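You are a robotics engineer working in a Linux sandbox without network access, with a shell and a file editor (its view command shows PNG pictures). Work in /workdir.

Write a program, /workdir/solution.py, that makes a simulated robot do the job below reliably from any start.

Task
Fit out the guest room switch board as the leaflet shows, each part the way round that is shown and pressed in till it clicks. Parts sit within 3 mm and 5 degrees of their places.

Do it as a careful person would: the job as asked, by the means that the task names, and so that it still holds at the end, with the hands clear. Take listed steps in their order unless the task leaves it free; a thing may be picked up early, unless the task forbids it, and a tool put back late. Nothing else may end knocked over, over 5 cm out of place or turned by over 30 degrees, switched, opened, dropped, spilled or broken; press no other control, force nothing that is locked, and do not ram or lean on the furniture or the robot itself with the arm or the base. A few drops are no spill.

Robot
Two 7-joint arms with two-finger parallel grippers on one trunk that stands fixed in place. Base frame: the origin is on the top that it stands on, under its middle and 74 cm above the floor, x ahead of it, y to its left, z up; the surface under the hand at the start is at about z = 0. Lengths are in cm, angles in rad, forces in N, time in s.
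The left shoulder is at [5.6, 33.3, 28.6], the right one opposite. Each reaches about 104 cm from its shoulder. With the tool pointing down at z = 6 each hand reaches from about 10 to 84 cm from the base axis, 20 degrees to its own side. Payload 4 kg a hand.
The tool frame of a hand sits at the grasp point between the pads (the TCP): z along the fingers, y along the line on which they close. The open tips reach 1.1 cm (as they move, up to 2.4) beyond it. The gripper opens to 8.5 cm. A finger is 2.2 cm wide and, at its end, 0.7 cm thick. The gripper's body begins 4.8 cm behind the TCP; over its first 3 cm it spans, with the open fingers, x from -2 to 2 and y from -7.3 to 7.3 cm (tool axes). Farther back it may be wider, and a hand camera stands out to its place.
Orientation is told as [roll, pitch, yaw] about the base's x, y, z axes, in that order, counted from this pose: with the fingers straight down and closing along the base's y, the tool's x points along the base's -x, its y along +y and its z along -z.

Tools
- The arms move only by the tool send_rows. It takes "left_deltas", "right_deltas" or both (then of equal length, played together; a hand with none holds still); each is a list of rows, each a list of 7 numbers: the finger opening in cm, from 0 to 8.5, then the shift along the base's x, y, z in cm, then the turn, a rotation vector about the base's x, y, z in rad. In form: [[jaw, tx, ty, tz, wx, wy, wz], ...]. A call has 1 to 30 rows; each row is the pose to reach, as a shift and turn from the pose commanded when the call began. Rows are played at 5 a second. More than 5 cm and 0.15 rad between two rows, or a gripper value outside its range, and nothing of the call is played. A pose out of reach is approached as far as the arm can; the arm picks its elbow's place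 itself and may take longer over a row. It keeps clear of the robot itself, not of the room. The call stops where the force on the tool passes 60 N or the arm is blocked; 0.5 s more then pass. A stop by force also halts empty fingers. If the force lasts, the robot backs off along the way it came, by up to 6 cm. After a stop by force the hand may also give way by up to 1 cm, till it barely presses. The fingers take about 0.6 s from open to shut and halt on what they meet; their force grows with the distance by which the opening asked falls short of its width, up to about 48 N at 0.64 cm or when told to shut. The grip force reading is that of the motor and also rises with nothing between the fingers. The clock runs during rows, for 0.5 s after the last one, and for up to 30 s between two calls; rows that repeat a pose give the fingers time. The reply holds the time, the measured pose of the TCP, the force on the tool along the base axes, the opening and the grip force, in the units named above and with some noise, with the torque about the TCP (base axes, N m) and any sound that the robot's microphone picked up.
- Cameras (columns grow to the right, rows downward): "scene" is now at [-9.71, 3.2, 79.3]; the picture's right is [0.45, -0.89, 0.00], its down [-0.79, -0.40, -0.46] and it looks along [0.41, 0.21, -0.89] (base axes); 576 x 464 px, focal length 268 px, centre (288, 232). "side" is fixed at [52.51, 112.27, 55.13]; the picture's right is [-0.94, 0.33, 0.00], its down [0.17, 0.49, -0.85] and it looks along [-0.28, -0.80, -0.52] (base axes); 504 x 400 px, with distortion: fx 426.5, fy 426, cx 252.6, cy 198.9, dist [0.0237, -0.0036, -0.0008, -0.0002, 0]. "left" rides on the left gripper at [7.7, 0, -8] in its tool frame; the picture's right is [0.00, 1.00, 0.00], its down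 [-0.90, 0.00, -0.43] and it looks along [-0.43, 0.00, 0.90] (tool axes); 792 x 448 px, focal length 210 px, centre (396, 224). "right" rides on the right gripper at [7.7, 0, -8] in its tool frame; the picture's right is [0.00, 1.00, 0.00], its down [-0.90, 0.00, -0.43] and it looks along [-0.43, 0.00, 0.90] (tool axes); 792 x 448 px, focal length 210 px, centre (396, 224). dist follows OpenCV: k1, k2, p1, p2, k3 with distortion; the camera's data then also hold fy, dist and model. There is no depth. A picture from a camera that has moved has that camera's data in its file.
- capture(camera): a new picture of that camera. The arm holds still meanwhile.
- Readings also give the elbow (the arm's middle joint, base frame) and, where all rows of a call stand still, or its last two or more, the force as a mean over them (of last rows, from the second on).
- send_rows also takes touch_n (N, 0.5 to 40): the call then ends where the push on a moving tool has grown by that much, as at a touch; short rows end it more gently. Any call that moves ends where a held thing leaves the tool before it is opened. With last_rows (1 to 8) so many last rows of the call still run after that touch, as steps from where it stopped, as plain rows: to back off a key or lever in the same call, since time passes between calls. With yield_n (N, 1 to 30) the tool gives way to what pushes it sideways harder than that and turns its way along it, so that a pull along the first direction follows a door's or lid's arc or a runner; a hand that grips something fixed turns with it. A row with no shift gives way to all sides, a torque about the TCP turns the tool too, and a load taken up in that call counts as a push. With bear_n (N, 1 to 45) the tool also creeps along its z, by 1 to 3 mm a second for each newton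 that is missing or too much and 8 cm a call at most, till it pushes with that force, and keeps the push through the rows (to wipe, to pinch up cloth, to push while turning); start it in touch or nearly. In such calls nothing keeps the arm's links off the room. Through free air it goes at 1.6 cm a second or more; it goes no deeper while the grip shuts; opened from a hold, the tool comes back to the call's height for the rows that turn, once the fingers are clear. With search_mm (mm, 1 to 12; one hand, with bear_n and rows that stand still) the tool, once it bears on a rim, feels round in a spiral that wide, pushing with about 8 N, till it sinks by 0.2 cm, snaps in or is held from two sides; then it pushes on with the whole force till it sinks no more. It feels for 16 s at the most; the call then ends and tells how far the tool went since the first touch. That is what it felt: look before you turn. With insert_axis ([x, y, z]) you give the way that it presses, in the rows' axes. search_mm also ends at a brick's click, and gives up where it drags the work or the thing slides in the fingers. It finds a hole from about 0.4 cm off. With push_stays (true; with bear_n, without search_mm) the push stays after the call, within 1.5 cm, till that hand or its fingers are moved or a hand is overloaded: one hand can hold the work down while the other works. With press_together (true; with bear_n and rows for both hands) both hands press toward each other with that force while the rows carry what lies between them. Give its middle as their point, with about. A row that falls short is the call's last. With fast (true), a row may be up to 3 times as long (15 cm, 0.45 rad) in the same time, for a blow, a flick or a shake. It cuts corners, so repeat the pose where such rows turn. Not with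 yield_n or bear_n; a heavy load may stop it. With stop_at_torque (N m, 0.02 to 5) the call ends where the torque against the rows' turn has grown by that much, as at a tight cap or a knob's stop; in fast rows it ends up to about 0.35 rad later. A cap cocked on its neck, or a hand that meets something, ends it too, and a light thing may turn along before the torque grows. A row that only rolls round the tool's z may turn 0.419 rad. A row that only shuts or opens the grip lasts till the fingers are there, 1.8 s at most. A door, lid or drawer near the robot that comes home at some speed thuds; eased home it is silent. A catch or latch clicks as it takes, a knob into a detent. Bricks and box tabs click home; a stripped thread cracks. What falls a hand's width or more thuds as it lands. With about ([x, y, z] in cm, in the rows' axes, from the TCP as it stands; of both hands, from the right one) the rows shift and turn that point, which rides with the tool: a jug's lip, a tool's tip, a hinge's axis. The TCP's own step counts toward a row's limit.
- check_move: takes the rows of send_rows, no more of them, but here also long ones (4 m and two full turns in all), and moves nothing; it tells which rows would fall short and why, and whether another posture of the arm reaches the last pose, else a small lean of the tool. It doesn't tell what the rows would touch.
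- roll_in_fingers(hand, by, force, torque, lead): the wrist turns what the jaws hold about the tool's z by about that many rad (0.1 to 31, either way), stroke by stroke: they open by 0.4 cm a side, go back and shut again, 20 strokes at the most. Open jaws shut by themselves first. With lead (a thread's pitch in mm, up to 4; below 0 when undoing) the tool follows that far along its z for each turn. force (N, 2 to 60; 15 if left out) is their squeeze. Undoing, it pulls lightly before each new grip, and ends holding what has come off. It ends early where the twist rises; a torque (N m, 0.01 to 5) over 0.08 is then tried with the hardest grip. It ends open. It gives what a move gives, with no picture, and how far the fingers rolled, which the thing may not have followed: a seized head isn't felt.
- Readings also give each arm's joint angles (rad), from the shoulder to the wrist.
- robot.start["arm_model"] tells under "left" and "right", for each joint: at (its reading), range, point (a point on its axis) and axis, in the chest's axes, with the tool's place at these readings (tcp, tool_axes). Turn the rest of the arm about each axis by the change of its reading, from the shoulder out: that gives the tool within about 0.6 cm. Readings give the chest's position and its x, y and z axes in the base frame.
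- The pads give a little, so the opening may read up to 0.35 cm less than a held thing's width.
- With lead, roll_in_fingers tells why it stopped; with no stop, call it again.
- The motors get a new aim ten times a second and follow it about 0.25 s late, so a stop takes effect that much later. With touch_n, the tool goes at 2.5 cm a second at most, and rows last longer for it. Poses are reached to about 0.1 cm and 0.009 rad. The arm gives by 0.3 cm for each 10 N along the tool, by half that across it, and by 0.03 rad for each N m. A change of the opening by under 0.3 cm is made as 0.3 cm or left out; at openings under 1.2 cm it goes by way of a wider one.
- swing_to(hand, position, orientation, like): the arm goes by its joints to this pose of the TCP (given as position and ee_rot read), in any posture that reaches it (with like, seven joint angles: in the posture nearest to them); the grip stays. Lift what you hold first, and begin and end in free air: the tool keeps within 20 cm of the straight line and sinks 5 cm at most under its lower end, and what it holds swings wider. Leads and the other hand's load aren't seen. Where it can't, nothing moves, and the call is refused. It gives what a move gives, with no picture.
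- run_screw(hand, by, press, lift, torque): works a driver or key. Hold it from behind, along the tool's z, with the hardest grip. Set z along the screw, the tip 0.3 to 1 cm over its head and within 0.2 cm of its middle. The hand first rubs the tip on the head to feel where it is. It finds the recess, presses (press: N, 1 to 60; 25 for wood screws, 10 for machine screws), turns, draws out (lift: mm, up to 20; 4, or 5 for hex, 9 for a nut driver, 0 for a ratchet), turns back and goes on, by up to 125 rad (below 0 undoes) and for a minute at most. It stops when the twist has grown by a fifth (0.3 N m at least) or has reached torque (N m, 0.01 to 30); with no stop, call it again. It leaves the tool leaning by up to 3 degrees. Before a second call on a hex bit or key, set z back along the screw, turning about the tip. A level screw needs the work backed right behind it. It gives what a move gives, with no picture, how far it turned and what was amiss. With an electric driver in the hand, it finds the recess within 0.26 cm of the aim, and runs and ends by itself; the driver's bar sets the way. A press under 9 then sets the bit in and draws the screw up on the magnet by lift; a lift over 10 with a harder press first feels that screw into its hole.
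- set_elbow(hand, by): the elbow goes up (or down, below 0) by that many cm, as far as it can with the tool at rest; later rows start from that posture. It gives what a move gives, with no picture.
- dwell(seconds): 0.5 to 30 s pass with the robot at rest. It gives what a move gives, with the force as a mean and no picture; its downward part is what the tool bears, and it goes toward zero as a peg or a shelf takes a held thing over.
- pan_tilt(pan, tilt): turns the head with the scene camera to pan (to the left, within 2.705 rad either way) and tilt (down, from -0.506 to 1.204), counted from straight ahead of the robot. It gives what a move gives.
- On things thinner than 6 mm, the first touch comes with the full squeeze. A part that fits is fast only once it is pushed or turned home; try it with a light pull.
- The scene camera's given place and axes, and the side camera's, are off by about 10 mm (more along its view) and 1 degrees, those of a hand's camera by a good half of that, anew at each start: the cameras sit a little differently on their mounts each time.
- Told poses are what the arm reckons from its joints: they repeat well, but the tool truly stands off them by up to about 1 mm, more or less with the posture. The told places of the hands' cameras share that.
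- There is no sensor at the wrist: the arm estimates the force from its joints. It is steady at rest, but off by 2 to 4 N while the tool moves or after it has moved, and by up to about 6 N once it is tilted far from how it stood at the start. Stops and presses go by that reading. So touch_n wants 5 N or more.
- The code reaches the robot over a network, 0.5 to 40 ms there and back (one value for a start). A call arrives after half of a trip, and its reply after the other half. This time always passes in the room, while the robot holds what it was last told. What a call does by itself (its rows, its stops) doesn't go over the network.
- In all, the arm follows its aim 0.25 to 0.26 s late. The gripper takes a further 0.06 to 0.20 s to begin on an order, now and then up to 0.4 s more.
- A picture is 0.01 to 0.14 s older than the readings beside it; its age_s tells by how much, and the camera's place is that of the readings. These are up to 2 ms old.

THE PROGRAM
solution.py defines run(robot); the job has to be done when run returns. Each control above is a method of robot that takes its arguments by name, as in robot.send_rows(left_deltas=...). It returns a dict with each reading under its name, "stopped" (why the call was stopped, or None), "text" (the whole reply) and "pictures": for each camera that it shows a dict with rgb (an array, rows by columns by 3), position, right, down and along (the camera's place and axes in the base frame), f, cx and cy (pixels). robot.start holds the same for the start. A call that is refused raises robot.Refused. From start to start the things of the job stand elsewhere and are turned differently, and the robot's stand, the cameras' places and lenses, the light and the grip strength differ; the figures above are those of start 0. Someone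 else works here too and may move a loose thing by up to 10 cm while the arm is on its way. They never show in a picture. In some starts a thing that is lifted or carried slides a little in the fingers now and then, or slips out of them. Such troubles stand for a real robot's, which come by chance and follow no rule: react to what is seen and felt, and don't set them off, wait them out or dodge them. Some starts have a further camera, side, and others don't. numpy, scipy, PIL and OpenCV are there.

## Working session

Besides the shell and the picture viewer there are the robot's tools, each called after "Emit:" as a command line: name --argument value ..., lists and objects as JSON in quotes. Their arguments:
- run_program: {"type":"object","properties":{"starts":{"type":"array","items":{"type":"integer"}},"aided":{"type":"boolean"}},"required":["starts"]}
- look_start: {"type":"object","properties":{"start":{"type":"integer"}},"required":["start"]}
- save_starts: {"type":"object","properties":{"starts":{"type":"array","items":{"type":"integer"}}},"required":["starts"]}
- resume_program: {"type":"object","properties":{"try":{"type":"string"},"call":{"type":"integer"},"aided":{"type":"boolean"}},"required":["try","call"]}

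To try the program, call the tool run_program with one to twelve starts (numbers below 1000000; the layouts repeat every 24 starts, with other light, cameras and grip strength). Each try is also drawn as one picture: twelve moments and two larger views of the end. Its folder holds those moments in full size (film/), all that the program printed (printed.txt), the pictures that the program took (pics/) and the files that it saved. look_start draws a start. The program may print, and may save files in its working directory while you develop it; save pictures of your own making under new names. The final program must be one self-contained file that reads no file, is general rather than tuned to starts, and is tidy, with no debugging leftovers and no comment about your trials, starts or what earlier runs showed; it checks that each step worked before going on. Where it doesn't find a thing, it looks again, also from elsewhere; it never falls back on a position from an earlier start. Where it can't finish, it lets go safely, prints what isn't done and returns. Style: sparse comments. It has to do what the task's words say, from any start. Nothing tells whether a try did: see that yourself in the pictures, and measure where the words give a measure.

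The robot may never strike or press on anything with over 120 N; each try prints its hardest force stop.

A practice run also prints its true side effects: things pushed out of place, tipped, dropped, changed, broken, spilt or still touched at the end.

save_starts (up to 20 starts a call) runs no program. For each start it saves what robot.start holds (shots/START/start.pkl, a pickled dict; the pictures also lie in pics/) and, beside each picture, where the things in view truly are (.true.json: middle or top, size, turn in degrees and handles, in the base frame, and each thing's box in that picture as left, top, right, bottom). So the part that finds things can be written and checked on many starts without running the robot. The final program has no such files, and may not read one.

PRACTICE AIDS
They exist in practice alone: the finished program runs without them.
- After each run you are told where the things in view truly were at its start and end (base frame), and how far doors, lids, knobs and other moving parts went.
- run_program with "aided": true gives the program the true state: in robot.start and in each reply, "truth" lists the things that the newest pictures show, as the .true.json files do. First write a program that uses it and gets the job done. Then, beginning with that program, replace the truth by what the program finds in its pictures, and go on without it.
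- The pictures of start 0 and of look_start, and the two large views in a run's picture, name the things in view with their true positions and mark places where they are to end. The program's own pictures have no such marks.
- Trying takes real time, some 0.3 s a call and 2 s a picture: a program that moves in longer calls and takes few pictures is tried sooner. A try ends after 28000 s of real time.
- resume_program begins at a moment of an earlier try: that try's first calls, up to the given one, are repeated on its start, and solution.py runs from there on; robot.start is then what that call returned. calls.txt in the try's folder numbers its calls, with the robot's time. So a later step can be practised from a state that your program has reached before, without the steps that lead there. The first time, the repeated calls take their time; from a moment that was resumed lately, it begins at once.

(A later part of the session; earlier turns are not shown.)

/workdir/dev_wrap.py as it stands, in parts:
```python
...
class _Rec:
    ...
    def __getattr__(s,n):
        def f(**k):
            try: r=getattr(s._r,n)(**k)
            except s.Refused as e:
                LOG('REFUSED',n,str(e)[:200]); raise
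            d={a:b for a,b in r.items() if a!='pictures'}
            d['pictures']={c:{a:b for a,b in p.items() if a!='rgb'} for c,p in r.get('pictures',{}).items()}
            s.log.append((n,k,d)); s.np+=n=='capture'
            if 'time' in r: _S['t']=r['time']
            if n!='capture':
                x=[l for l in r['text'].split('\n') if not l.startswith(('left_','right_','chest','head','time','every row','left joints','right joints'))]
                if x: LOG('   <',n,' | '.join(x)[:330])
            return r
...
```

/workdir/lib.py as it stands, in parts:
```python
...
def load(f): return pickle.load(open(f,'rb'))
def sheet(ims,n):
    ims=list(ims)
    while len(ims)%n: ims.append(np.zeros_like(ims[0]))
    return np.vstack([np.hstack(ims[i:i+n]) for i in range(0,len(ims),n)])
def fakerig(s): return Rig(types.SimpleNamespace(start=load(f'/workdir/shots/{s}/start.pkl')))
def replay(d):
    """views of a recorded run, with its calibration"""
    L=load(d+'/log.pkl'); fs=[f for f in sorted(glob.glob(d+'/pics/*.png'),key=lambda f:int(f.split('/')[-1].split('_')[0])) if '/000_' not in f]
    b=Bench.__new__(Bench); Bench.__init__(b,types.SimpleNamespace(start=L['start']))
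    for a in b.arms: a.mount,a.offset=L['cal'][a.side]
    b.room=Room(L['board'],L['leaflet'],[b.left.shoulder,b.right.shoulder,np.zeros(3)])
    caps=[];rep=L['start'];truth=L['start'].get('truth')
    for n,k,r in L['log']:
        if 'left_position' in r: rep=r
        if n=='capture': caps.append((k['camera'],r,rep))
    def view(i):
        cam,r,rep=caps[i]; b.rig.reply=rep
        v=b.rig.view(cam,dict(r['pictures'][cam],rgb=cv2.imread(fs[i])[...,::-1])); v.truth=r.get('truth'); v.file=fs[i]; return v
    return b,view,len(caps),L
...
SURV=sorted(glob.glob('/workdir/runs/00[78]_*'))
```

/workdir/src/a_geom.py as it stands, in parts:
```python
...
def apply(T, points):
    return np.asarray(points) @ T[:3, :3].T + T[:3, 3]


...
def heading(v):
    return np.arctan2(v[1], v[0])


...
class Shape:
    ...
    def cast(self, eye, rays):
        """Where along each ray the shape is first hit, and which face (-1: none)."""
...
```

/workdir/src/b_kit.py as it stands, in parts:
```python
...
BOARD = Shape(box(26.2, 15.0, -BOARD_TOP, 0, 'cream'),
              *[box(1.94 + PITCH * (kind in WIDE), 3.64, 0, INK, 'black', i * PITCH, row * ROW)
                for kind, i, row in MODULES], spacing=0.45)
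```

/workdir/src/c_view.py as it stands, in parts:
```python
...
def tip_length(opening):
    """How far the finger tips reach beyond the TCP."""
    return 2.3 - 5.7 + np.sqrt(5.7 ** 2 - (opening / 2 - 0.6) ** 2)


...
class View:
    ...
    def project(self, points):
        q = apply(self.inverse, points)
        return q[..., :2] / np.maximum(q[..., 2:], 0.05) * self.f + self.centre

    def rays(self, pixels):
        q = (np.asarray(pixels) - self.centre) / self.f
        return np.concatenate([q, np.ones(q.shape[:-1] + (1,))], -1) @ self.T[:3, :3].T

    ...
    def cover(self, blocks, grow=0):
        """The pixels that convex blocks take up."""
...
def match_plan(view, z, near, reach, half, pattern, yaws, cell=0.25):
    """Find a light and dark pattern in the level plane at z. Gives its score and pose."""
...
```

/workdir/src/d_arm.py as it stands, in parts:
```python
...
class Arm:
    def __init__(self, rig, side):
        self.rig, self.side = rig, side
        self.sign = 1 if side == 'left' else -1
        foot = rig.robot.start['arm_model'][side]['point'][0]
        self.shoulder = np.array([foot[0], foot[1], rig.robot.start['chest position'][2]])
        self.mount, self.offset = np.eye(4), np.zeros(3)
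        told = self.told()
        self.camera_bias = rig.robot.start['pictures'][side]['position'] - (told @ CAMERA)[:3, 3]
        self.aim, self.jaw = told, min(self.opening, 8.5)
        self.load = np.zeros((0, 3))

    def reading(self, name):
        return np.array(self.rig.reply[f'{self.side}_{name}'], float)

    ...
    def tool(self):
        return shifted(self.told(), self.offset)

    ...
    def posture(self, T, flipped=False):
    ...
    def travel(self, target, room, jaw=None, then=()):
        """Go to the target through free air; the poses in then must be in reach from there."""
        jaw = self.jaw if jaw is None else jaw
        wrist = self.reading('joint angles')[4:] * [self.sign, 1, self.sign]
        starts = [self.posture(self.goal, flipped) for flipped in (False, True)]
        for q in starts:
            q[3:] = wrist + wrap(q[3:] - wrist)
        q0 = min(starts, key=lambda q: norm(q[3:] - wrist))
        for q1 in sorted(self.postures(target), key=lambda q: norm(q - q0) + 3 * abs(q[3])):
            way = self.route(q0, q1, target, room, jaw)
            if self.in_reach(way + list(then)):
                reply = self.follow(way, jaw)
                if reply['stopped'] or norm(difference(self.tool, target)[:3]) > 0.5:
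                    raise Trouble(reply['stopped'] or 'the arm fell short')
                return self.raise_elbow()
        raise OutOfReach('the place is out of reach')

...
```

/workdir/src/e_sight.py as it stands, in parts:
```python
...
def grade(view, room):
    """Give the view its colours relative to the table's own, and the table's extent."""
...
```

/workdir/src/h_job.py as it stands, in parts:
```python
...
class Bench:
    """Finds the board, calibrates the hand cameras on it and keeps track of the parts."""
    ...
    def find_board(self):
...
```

```bash
cd /workdir && cut -c1-400 runs/009_start8/dev.txt | head -12; grep -v ' op[0-9]' runs/009_start0/dev.txt | cut -c1-250 | grep -v none | head -50
```

```text
[14 p3 20s]    < set_elbow right hand out of reach, approached as far as the arm can: row 1
[32 p8 49s]    < set_elbow left hand out of reach, approached as far as the arm can: row 1
[36 p10 53s] [29.99 22.01  3.8 ] [ 0.    0.03 -0.07]
[37 p10 53s]    < check_move left hand would fall short: row 9, 10 (row 9: joint 7 at its end (1 is at the shoulder); short by 1.8 cm and 1.676 rad; another posture of the arm reaches the last pose)
[37 p10 53s] Traceback (most recent call last):
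  File "solution.py", line 863, in run
    try: _run(r)
         ~~~~^^^
  File "solution.py", line 800, in run
    b.go(a,shifted(T@G,5*Z),5.6); v=a.look()
    ~~~~^^^^^^^^^^^^^^^^^^^^^^^^
  File "solution.py", line 706, in go
[14 p3 19s]    < set_elbow right hand out of reach, approached as far as the arm can: row 1
[32 p8 47s]    < set_elbow left hand out of reach, approached as far as the arm can: row 1
[36 p9 54s]    < set_elbow left hand out of reach, approached as far as the arm can: row 1
[37 p10 54s] [30.05 21.99  3.8 ] [-0.01  0.    0.06]
[40 p11 59s] fit rocker [ 0.02  0.01  0.    0.    0.   -0.01] 0.851
[41 p11 61s] down [50.08 66.82  4.14] F [0.3 0.7 1.7] M [-0.15  0.1   0.16] op 5.64 0.1
[42 p11 63s] shut [50.09 66.82  4.18] F [-0.4 -0.2  1.6] M [-0.11 -0.06  0.1 ] op 4.49 47.5
[43 p12 63s] inhand [-0.11 -0.02  0.11  0.01 -0.03  0.02] 0.863
[44 p12 64s] up [50.1  66.75 10.13] F [ 0.4 -0.2 -1.5] M [-0.15  0.14 -0.16] op 4.49 47.3
[48 p13 74s] inhand [-0.   -0.02  0.09  0.02  0.01  0.02] 0.727
[48 p13 74s] over [33.65 12.18 10.15] F [1.3 0.2 0.2] M [ 0.03  0.17 -0.12] op 4.49 47.9
[48 p13 74s] target [33.65 12.19  6.12]
[49 p13 74s] dz2.2 [33.66 12.24  8.3 ] F [0.1 0.9 1.4] M [-0.18 -0.19 -0.17] op 4.49 47.6
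[50 p13 75s] dz1.8 [33.68 12.18  7.83] F [0.  0.4 1. ] M [-0.15  0.06  0.12] op 4.49 47.5
[51 p13 76s] dz1.5 [33.68 12.16  7.65] F [0.4 0.4 0.9] M [-0.13  0.09  0.03] op 4.49 47.7
[52 p13 77s] dz1.2 [33.65 12.17  7.46] F [1.2 1.2 4.1] M [-0.04  0.25  0.03] op 4.49 47.3
[53 p13 77s] dz0.9 [33.65 12.18  7.14] F [-0.5  2.   4.9] M [-0.12 -0.11 -0.01] op 4.49 47.5
[54 p13 78s] dz0.6 [33.66 12.18  6.8 ] F [-1.9  2.   7.4] M [-0.29 -0.27 -0.23] op 4.49 48.0
[55 p13 79s] dz0.4 [33.66 12.18  6.71] F [-2.4  1.9 10.3] M [-0.13 -0.2  -0.16] op 4.49 47.8
[56 p13 80s] dz0.2 [33.65 12.16  6.65] F [-3.   1.9 14.2] M [-0.01 -0.16 -0.11] op 4.49 47.8
[57 p13 80s]    < send_rows heard: snap
[57 p13 80s] dz0 [33.67 12.19  6.16] F [-0.8  0.4 15.6] M [ 0.05  0.08 -0.03] op 4.49 48.0
[58 p13 81s] dz-0.2 [33.66 12.19  6.15] F [-1.5  0.4 20. ] M [-0.01  0.21  0.  ] op 4.49 48.3
[59 p13 82s] dz-0.4 [33.67 12.18  6.14] F [-4.3  0.5 30.6] M [ 0.14  0.26 -0.09] op 4.49 47.6
[60 p13 82s] dz-0.6 [33.67 12.18  6.12] F [-5.   3.9 43.3] M [-0.02  0.34 -0.36] op 4.49 47.6
[61 p13 83s]    < send_rows stops so far: 1, the hardest at 63 N | stopped in row 1 (left hand): the force on the tool passed its limit at 63 N (the readings are from after the stop); the commanded pose is now the measured one
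[61 p13 83s] dz-0.8 [33.63 12.13  6.1 ] F [ 0.9 -1.9  3.5] M [ 0.14  0.3  -0.13] op 4.49 47.5
[62 p13 84s]    < send_rows stops so far: 1, the hardest at 63 N
[62 p13 84s] dz-1 [33.63 12.14  6.08] F [-2.7 -0.5 28. ] M [ 0.4   0.44 -0.1 ] op 4.49 47.6
[64 p14 85s]    < send_rows stops so far: 1, the hardest at 63 N
[65 p14 86s]    < send_rows stops so far: 1, the hardest at 63 N
[65 p14 86s] open [33.63 12.14  6.06] F [ 1.7 -1.9  1.7] M [ 0.19  0.32 -0.08] op 5.36 0.0
[66 p14 87s]    < send_rows stops so far: 1, the hardest at 63 N
[67 p15 87s] seat [ 0.27 -0.11 -0.07 -0.03 -0.1   0.05] 0.688
[69 p15 91s]    < send_rows stops so far: 1, the hardest at 63 N
[70 p16 91s] fit outlet [ 0.09  0.03  0.    0.    0.   -0.01] 0.924
[71 p16 93s]    < send_rows stops so far: 1, the hardest at 63 N
[71 p16 93s] down [40.55 48.09  4.1 ] F [ 0.9 -0.5  2.5] M [0.03 0.19 0.07] op 5.68 0.1
[72 p16 95s]    < send_rows stops so far: 1, the hardest at 63 N
[72 p16 95s] shut [40.55 48.08  4.11] F [ 1.  -0.1  0.4] M [-0.05  0.18  0.04] op 4.52 47.6
[73 p17 95s] inhand [-0.02  0.03 -0.03  0.   -0.01 -0.02] 0.77
[74 p17 96s]    < send_rows stops so far: 1, the hardest at 63 N
[74 p17 96s] up [40.53 48.07 10.15] F [ 1.5 -0.4 -1.5] M [ 0.04  0.22 -0.08] op 4.52 47.3
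[76 p17 100s]    < send_rows stops so far: 1, the hardest at 63 N
[77 p18 100s] inhand [ 0.04 -0.02 -0.08  0.03  0.01 -0.  ] 0.733
[77 p18 100s] over [26.47 13.49 10.15] F [1.6 1.4 0.3] M [-0.11  0.16 -0.05] op 4.52 47.9
[77 p18 100s] target [26.45 13.42  6.12]
[78 p18 104s]    < send_rows stops so far: 1, the hardest at 63 N | stopped in row 15 (left hand): the force on the tool changed by as much as was asked; the commanded pose now lies on the row's line, as far along as the tool got
[78 p18 104s] touch [26.44 13.39  6.2 ] F [1.2 0.8 3.3] M [-0.16  0.37 -0.06] op 4.52 47.9
[79 p18 106s]    < send_rows stops so far: 1, the hardest at 63 N
```

```bash
cd /workdir && sed -i "s/'left joints','right joints'/'left joints','right joints','stops so far'/" dev_wrap.py && grep -h -E 'dz-0.2 |dz-0.6 ' runs/009_start[01]/dev.txt | grep ' op[0-9]' | cut -c1-150; grep -h -E 'heard|bear|touch \[' runs/009_start[01]/dev.txt | cut -c1-130; python3 -c "
from lib import *
L=load('runs/009_start1/log.pkl')
for n,k,r in L['log']:
    if 'snap' in r['text']: print({a:b for a,b in r.items() if a not in('truth','text') and not a.startswith(('left_','right_'))}); break
b,view,n,L=replay('runs/009_start1')
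ims=[cv2.resize(cv2.imread(view(i).file)[130:400,216:576],None,fx=1.4,fy=1.4,interpolation=cv2.INTER_CUBIC) for i in (10,11,12,13,14,22,23,24,29)]
cv2.imwrite('v/a.png',sheet(ims,3))
"
```

```text
[96 p20 127s] op0 dz-0.2 [30.04 15.01  6.28] F [-3.5  4.3 21.8] M [-0.2   0.    0.11] op 0.0 38.4
[98 p20 129s] op0 dz-0.6 [30.04 15.02  6.27] F [-8.   8.4 58.7] M [-0.01  0.24 -0.12] op 0.0 38.4
[108 p20 138s] op2.5 dz-0.2 [30.07 14.95  6.24] F [-1.1  0.5 19.9] M [-0.35  0.28 -0.21] op 2.52 1.0
[110 p20 140s] op2.5 dz-0.6 [30.08 14.98  6.24] F [-4.7  3.3 57.3] M [0.1  0.53 0.25] op 2.48 11.7
[120 p20 149s] op4.4 dz-0.2 [30.07 14.94  6.04] F [ 0.8  1.4 19.5] M [-0.07  0.27  0.09] op 4.52 3.2
[122 p20 152s] op4.4 dz-0.6 [30.07 14.99  5.93] F [-1.2  0.8 53.6] M [0.36 0.6  0.01] op 4.79 16.5
[143 p30 182s] op0 dz-0.2 [30.16 24.98  6.15] F [ 0.6  1.3 12.4] M [ 0.27  0.04 -0.05] op 0.0 37.9
[145 p30 184s] op0 dz-0.6 [30.16 24.97  6.15] F [-1.9  4.3 44.9] M [0.15 0.01 0.07] op 0.0 38.0
[155 p30 193s] op2.5 dz-0.2 [30.1  25.01  6.16] F [-1.  -0.3  9.5] M [-0.04  0.15  0.1 ] op 2.54 0.3
[157 p30 195s] op2.5 dz-0.6 [30.1  24.96  6.16] F [-3.1  2.4 47.4] M [-0.01  0.21  0.08] op 2.42 8.5
[167 p30 204s] op4.4 dz-0.2 [30.14 24.95  5.93] F [-0.3  1.6 10.3] M [-0.25  0.23  0.24] op 4.45 1.6
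[169 p30 207s] op4.4 dz-0.6 [30.13 24.95  5.91] F [-1.5  0.9 44.3] M [0.19 0.29 0.06] op 4.37 11.4
[57 p13 80s]    < send_rows heard: snap
[78 p18 104s] touch [26.44 13.39  6.2 ] F [1.2 0.8 3.3] M [-0.16  0.37 -0.06] op 4.52 47.9
[79 p18 106s] bear15 [26.45 13.35  6.18] F [ 0.3  1.5 14.5] M [-0.18  0.5  -0.04] op 4.52 47.7
[80 p18 108s]    < send_rows heard: snap | stops so far: 1, the hardest at 63 N
[80 p18 108s] bear30 [26.42 13.36  6.06] F [-3.2  2.8 29.7] M [-0.22  0.49 -0.03] op 4.52 47.7
[81 p18 110s] bear45 [26.42 13.36  6.06] F [-4.7  4.2 44. ] M [-0.18  0.53 -0.02] op 4.52 47.9
[51 p13 66s]    < send_rows heard: snap
[72 p18 90s] touch [33.69 24.66  7.32] F [-0.5 -0.4  0. ] M [ 0.17  0.02 -0.07] op 4.52 50.5
[73 p18 92s] bear15 [33.68 24.69  6.65] F [-3.5  0.6 16. ] M [ 0.01 -0.09  0.23] op 4.52 50.4
[74 p18 94s]    < send_rows heard: snap | stops so far: 1, the hardest at 60 N
[74 p18 94s] bear30 [33.69 24.69  6.09] F [-6.5  4.1 31.1] M [ 0.19 -0.08  0.04] op 4.52 50.8
[75 p18 96s] bear45 [33.67 24.67  5.98] F [-8.7  1.7 41.5] M [ 0.38 -0.64  0.23] op 4.49 50.0
[102 p23 128s]    < send_rows heard: snap | stops so far: 1, the hardest at 60 N
[123 p28 151s] touch [33.7  29.5   7.36] F [-1.1  0.6 -0.7] M [-0.09 -0.01  0.17] op 4.49 50.4
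[124 p28 153s] bear15 [33.7  29.49  6.67] F [-4.   0.1 16.5] M [ 0.12 -0.15  0.19] op 4.49 50.8
[125 p28 155s]    < send_rows heard: snap | stops so far: 2, the hardest at 76 N
[125 p28 155s] bear30 [33.69 29.48  6.12] F [-5.8 -0.3 29.6] M [0.26 0.07 0.11] op 4.49 51.1
[126 p28 158s] bear45 [33.69 29.49  5.92] F [-4.6  2.8 43.4] M [-0.09  0.91 -0.07] op 4.49 50.5
{'stopped': None, 'time': 65.6, "left joints allow a turn about the tool's z of": [6.283, -2.443], 'chest position': [-0.0, -0.01, 28.57], 'chest axes': [[1.0, 0.0, 0.0001], [0.0, 1.0, 0.0001], [-0.0001, -0.0001, 1.0]], 'head pan, tilt': [0.632, 1.025], 'heard': 'snap', 'pictures': {}}
```

View /workdir/v/a.png

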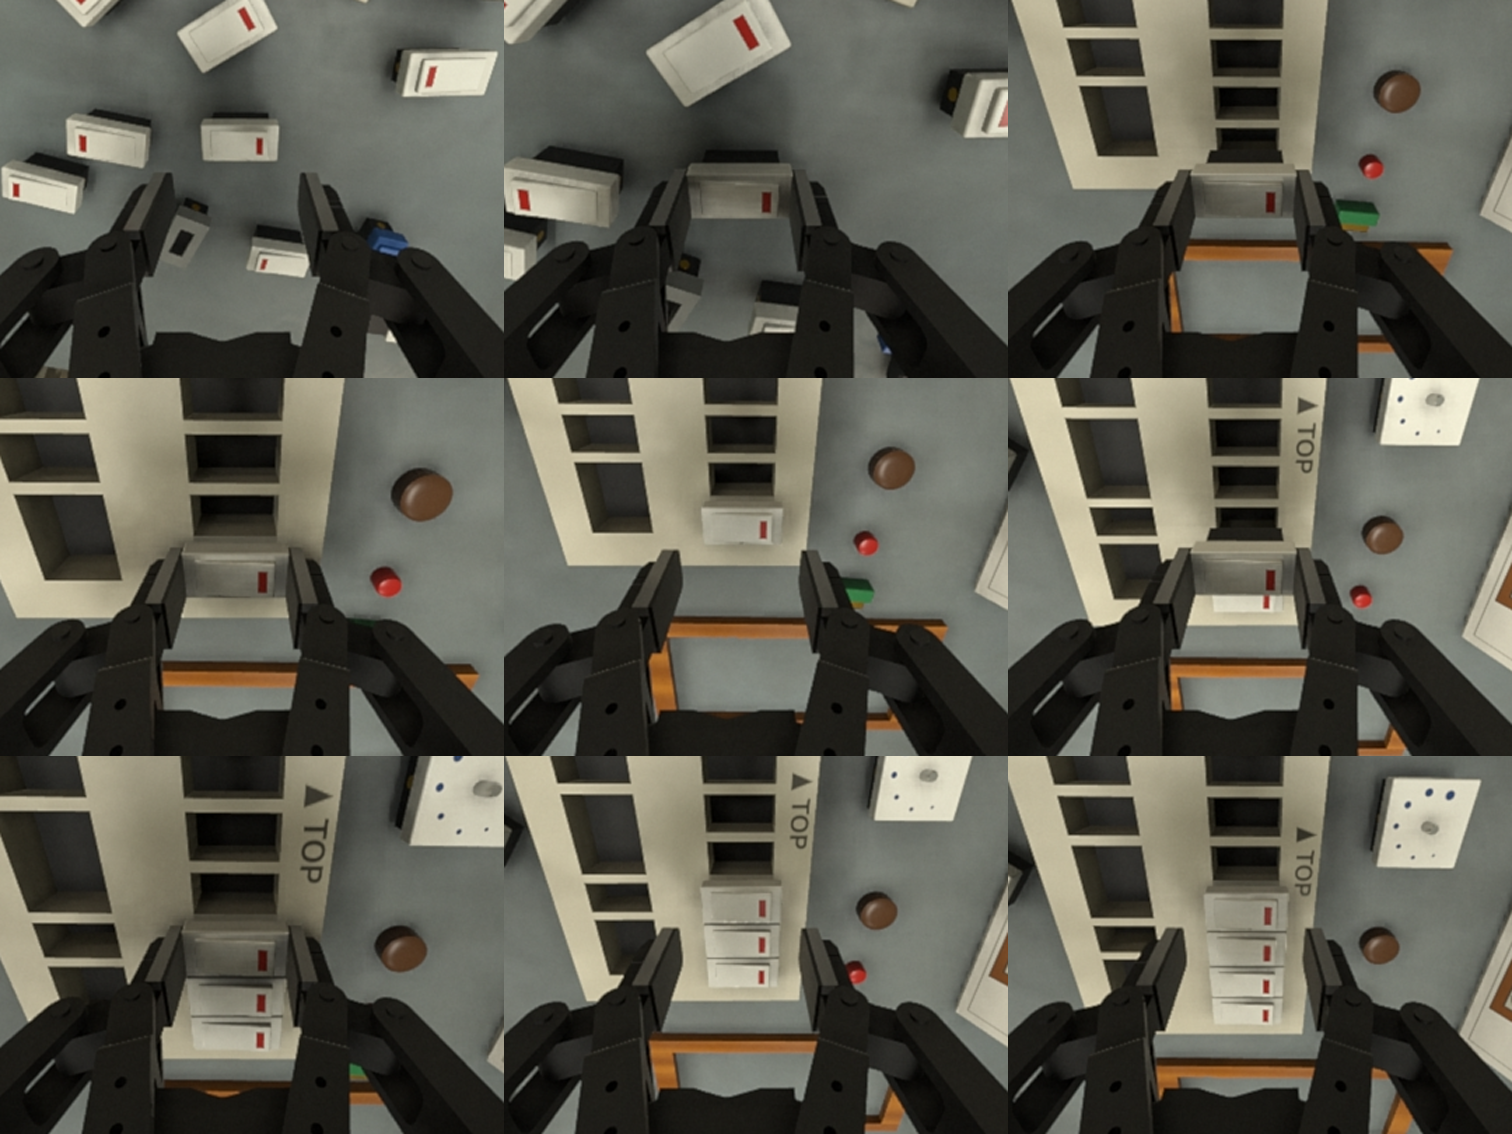

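```bash
cd /workdir && sed -i 's/return 2.3 - 5.7 + np.sqrt/return 2.42 - 5.7 + np.sqrt/' src/c_view.py
cat > t0.py <<'E'
from lib import *
b,view,n,L=replay('runs/009_start8')
a=b.left
for n,k,r in L['log'][-16:]:
    if 'left_position' in r:
        b.rig.reply=r; print(n,a.reading('joint angles'),a.posture(a.tool).round(2),a.reading('elbow'),a.tool[:3,3].round(1),r.get("left joints allow a turn about the tool's z of"))
print(np.array(k['left_deltas']).round(2))
print(L['start']['arm_model']['left'])
E
python3 t0.py
```

```text
send_rows [-0.19   0.401 -0.288  2.229 -0.408  0.709 -1.511] [-0.04  0.38  2.24 -0.54  0.76 -1.36] [21.91 36.61 67.38] [32.3 20.9 11.9] [6.283, -2.618]
send_rows [ 0.845  0.396 -0.244  2.21   0.527  0.887 -2.285] [-1.04  0.38  2.22  0.43  0.84 -2.17] [17.09 21.3  67.49] [26.8 16.6 12.2] [6.283, -1.92]
send_rows [-0.709  0.192 -1.281  2.222  0.246  0.876 -0.604] [-0.45  0.04  2.25  0.    0.85 -0.33] [11.  38.6 70. ] [28.9 22.1 19. ] [5.061, -2.618]
send_rows [-1.066  0.962 -1.475  2.211  0.695  0.97   0.538] [ 0.19  0.37  2.24 -0.44  0.83  1.88] [21.5  63.5  53.21] [31.4 27.8 12.4] [3.316, -6.109]
set_elbow [-0.464  0.391 -0.353  2.229 -0.29   0.785  1.702] [ 0.18  0.36  2.24 -0.44  0.83  1.88] [19.91 40.6  67.6 ] [31.4 27.8 12.4] None
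send_rows [ 0.527  0.414 -0.426  2.239  0.714  0.86   1.154] [-0.86  0.37  2.25  0.55  0.76  1.34] [20.71 25.1  67.2 ] [31.4 20.3 11.9] [2.618, -6.283]
[[ 8.5   0.    0.    0.    0.    0.    0.  ]
 [ 8.5   2.    3.58 -0.34 -0.07 -0.05  0.42]
 [ 8.5   3.69  7.47 -0.68 -0.13 -0.11  0.84]
 [ 8.5   5.03 11.74 -1.03 -0.17 -0.18  1.26]
 [ 8.5   5.91 16.42 -1.37 -0.21 -0.26  1.69]
 [ 8.5   6.19 21.53 -1.71 -0.23 -0.35  2.11]
 [ 8.5   5.68 27.02 -2.05 -0.23 -0.44  2.54]
 [ 8.5   4.23 32.78 -2.4  -0.23 -0.55  2.96]
 [ 8.5   1.65 38.65 -2.74  0.17  0.54 -2.77]
 [ 8.5   1.65 38.65 -2.74  0.17  0.54 -2.77]]
{'at': [-0.5044, 0.39985, 0.24225, 1.42838, -0.09687, 1.32488, -2.39005], 'range': [[-3.05433, 3.05433], [-2.19911, 2.19911], [-3.05433, 3.05433], [0.03491, 2.53073], [-3.05433, 3.05433], [-2.04204, 2.04204], [-3.05433, 3.05433]], 'point': [[6.0, 33.0, -12.83], [5.74, 33.47, 0.0], [12.6, 37.99, 19.38], [20.2, 41.47, 38.7], [35.39, 54.8, 33.57], [42.9, 61.81, 30.99], [42.92, 61.79, 14.24]], 'axis': [[0.0, 0.0, -1.0], [-0.4833, 0.8755, 0.0], [0.3409, 0.1882, 0.9211], [-0.6626, 0.7431, 0.0934], [0.7085, 0.6624, -0.2434], [-0.683, 0.7304, -0.0004], [0.0003, -0.0002, -1.0]], 'slides': [False, False, False, False, False, False, False], 'tcp': [42.92, 61.79, 0.04], 'tool_axes': [[-1.0, -0.0003, -0.0003], [-0.0003, 1.0, -0.0002], [0.0003, -0.0002, -1.0]]}
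```

```bash
cd /workdir && cat > t0.py <<'E'
from lib import *
import time
ims=[]
for s in range(24):
    b=Bench(types.SimpleNamespace(start=load(f'/workdir/shots/{s}/start.pkl'))); b.find_board()
    v=b.rig.view('scene',b.rig.robot.start['pictures']['scene'])
    t=time.time()
    sc,T=match_plan(v,0.6,b.room.leaflet[:3,3],10,(1.5,23),leaflet_pattern,np.arange(-.4,.41,.02))
    print(s,b.room.board[:2,3].round(1),round(sc,2),(T[:2,3]-b.room.board[:2,3]).round(1),round(np.degrees(heading(T[:,0])),1),round(time.time()-t,2))
    im=v.rgb[...,::-1].astype(np.uint8).copy()
    q=v.project(apply(T,[[0,-21,0],[0,21,0],[14.4,21,25.9],[14.4,-21,25.9]]))
    cv2.polylines(im,[np.round(q).astype(np.int32)],True,(0,0,255),1)
    c=np.round(v.project(T[:3,3])).astype(int)
    im=np.pad(im,((200,200),(200,200),(0,0)))[c[1]+200-130:c[1]+200+70,c[0]+200-120:c[0]+200+140].copy(); cv2.putText(im,str(s),(3,15),0,.5,(0,255,255)); ims.append(im)
cv2.imwrite('v/a.png',sheet(ims,6))
E
python3 t0.py
```

```text
0 [31.1 23.4] 0.91 [22.6  2.8] 0.0 0.05
1 [27.5 31.3] 0.73 [21.5  3.5] 1.1 0.05
2 [30.1 22.8] 0.76 [22.6  5. ] -1.1 0.05
3 [29.5 27.5] 0.74 [21.3  1.3] -1.1 0.05
4 [30.3 31.9] 0.71 [22.1  3.6] -1.1 0.05
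5 [24.1 18.1] 0.91 [22.1  3. ] 0.0 0.05
6 [31.6 22.1] 0.91 [22.6  2.8] 0.0 0.05
7 [30.8 29.1] 0.89 [21.8  1.1] -1.1 0.05
8 [28.8 22.7] 0.84 [21.8  3.3] -1.1 0.05
9 [31.8 28.8] 0.85 [22.6  2.8] 0.0 0.05
10 [29.9 31.6] 0.89 [21.8  3.5] 1.1 0.05
11 [30.2 33.2] 0.89 [21.6  3.3] -1.1 0.05
12 [31.7 31.6] 0.89 [22.3  2.6] -1.1 0.05
13 [28.4 23.5] 0.88 [20.9  4.4] -2.3 0.05
14 [30.5 22.4] 0.9 [20.8  3.8] -1.1 0.05
15 [24.6 35.5] 0.87 [21.3  2.3] 0.0 0.04
16 [31.7 32.8] 0.85 [22.3  3.3] 0.0 0.05
17 [29.9 32.1] 0.86 [22.3  3.3] -1.1 0.05
18 [30.3 34. ] 0.88 [22.3  3.8] -1.1 0.05
19 [27.7 31.8] 0.9 [21.3  3.5] 0.0 0.05
20 [29.7 32.7] 0.88 [19.7  6.2] 1.1 0.05
21 [27.9 30.9] 0.9 [21.8  3.5] 0.0 0.05
22 [22.7 18. ] 0.81 [22.3  2.5] 0.0 0.05
23 [29.2 22.2] 0.92 [20.1  9.3] 0.0 0.05
```

View /workdir/v/a.png

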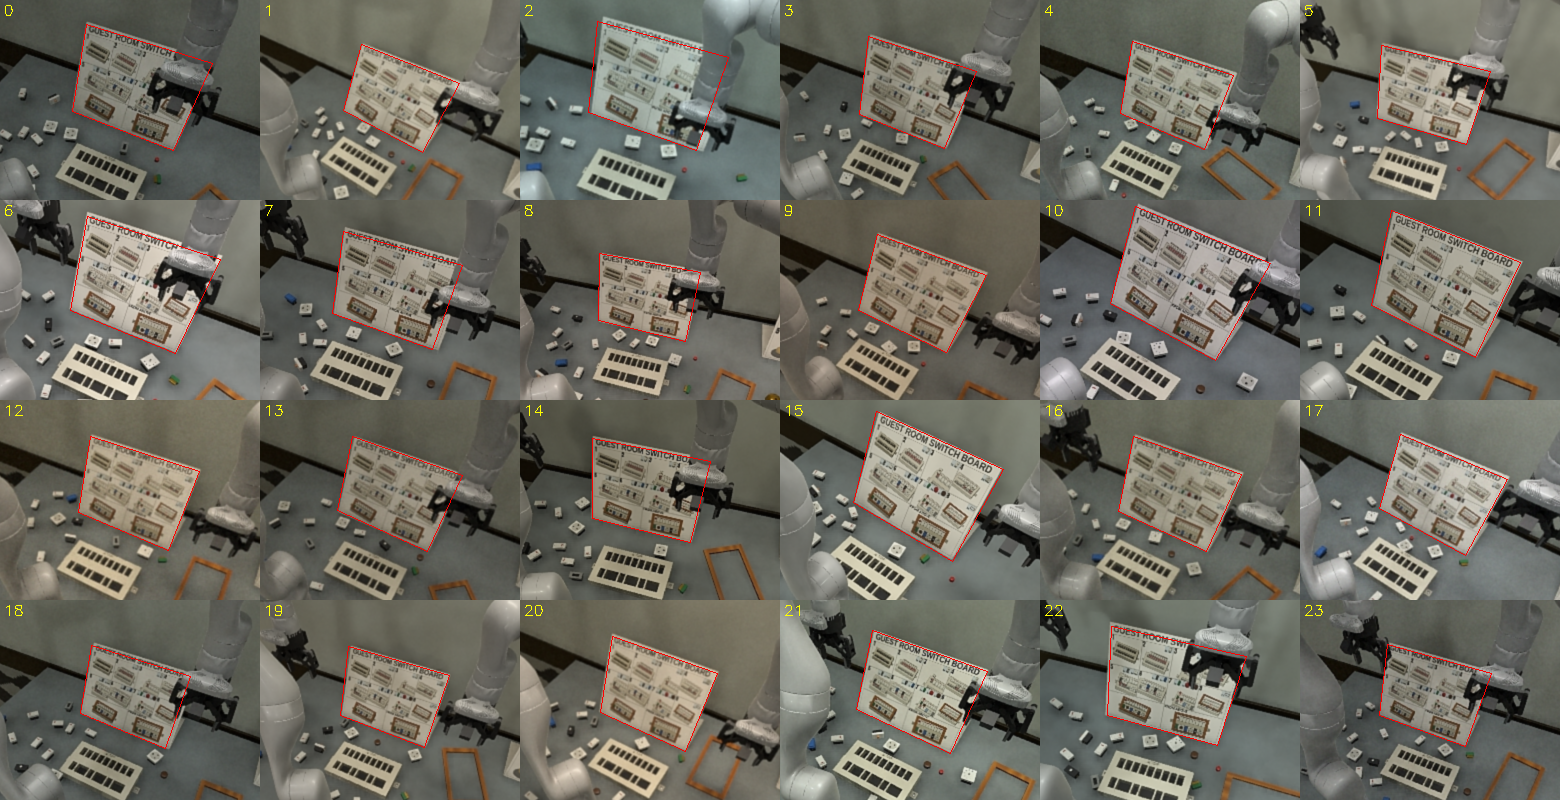

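```bash
cd /workdir && cat > t0.py <<'E'
from lib import *
# tones of the board and of fitted/held parts
out={}
for d,idx in (('runs/009_start1',range(10)),('runs/009_start0',range(10)),(SURV[0],range(10)),(SURV[4],range(10)),(SURV[6],range(10)),(SURV[7],range(10))):
    b,view,n,L=replay(d); acc={}
    for i in idx:
        v=grade(view(i),b.room)
        px=np.argwhere(v.cover([apply(b.room.board,BOARD.hulls[0])])&~v.blocked)[::7,::-1]
        T=b.room.board; f=BOARD.cast(apply(inv(T),v.eye),v.rays(px)@T[:3,:3])[1]
        t=v.tone[px[:,1],px[:,0]]
        for k,m in (('top',(BOARD.owner[f]==0)&(BOARD.normals[f,2]>.5)&(f>=0)),('side',(BOARD.owner[f]==0)&(BOARD.normals[f,2]<.5)&(f>=0)),('hole',(BOARD.owner[f]>0)&(f>=0))): acc.setdefault(k,[]).append(t[m])
    print(d[-12:],*[f"{k} {np.percentile(np.vstack(a),(8,50,92),axis=0).T.round(2).tolist()}" for k,a in acc.items()],sep='\n   ')
E
python3 t0.py
```

```text
s/009_start1
   top [[0.23, 0.47, 0.63], [0.06, 0.07, 0.08], [-0.11, -0.09, -0.07]]
   side [[-0.31, -0.21, 0.14], [0.03, 0.06, 0.07], [-0.14, -0.11, -0.07]]
   hole [[-1.14, -0.71, -0.32], [0.04, 0.07, 0.1], [-0.17, -0.08, 0.01]]
s/009_start0
   top [[0.17, 0.49, 0.62], [0.06, 0.07, 0.08], [-0.11, -0.09, -0.07]]
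   side [[0.0, 0.24, 0.41], [0.02, 0.04, 0.05], [-0.09, -0.07, -0.04]]
   hole [[-1.22, -0.75, -0.31], [0.03, 0.07, 0.11], [-0.17, -0.07, 0.01]]
/007_start15
   top [[0.18, 0.43, 0.56], [0.05, 0.07, 0.08], [-0.1, -0.08, 0.0]]
   side [[-0.28, -0.08, 0.24], [0.03, 0.05, 0.07], [-0.12, -0.1, -0.06]]
   hole [[-1.2, -0.74, -0.38], [0.04, 0.07, 0.1], [-0.17, -0.07, 0.01]]
/008_start10
   top [[0.12, 0.44, 0.59], [0.06, 0.07, 0.08], [-0.11, -0.1, -0.08]]
   side [[-0.27, -0.16, 0.15], [0.02, 0.04, 0.07], [-0.12, -0.1, -0.06]]
   hole [[-1.14, -0.71, -0.2], [0.04, 0.06, 0.09], [-0.16, -0.08, 0.01]]
s/008_start2
   top [[0.12, 0.44, 0.61], [0.05, 0.07, 0.08], [-0.11, -0.09, -0.04]]
   side [[-0.06, 0.09, 0.29], [0.0, 0.02, 0.04], [-0.1, -0.07, -0.04]]
   hole [[-1.19, -0.75, -0.3], [0.04, 0.07, 0.1], [-0.16, -0.08, 0.01]]
/008_start20
   top [[0.03, 0.44, 0.59], [0.02, 0.06, 0.07], [-0.1, -0.08, -0.06]]
   side [[-0.38, -0.18, -0.02], [0.04, 0.05, 0.07], [-0.12, -0.1, -0.07]]
   hole [[-1.19, -0.76, -0.39], [0.04, 0.07, 0.11], [-0.17, -0.07, 0.01]]
```

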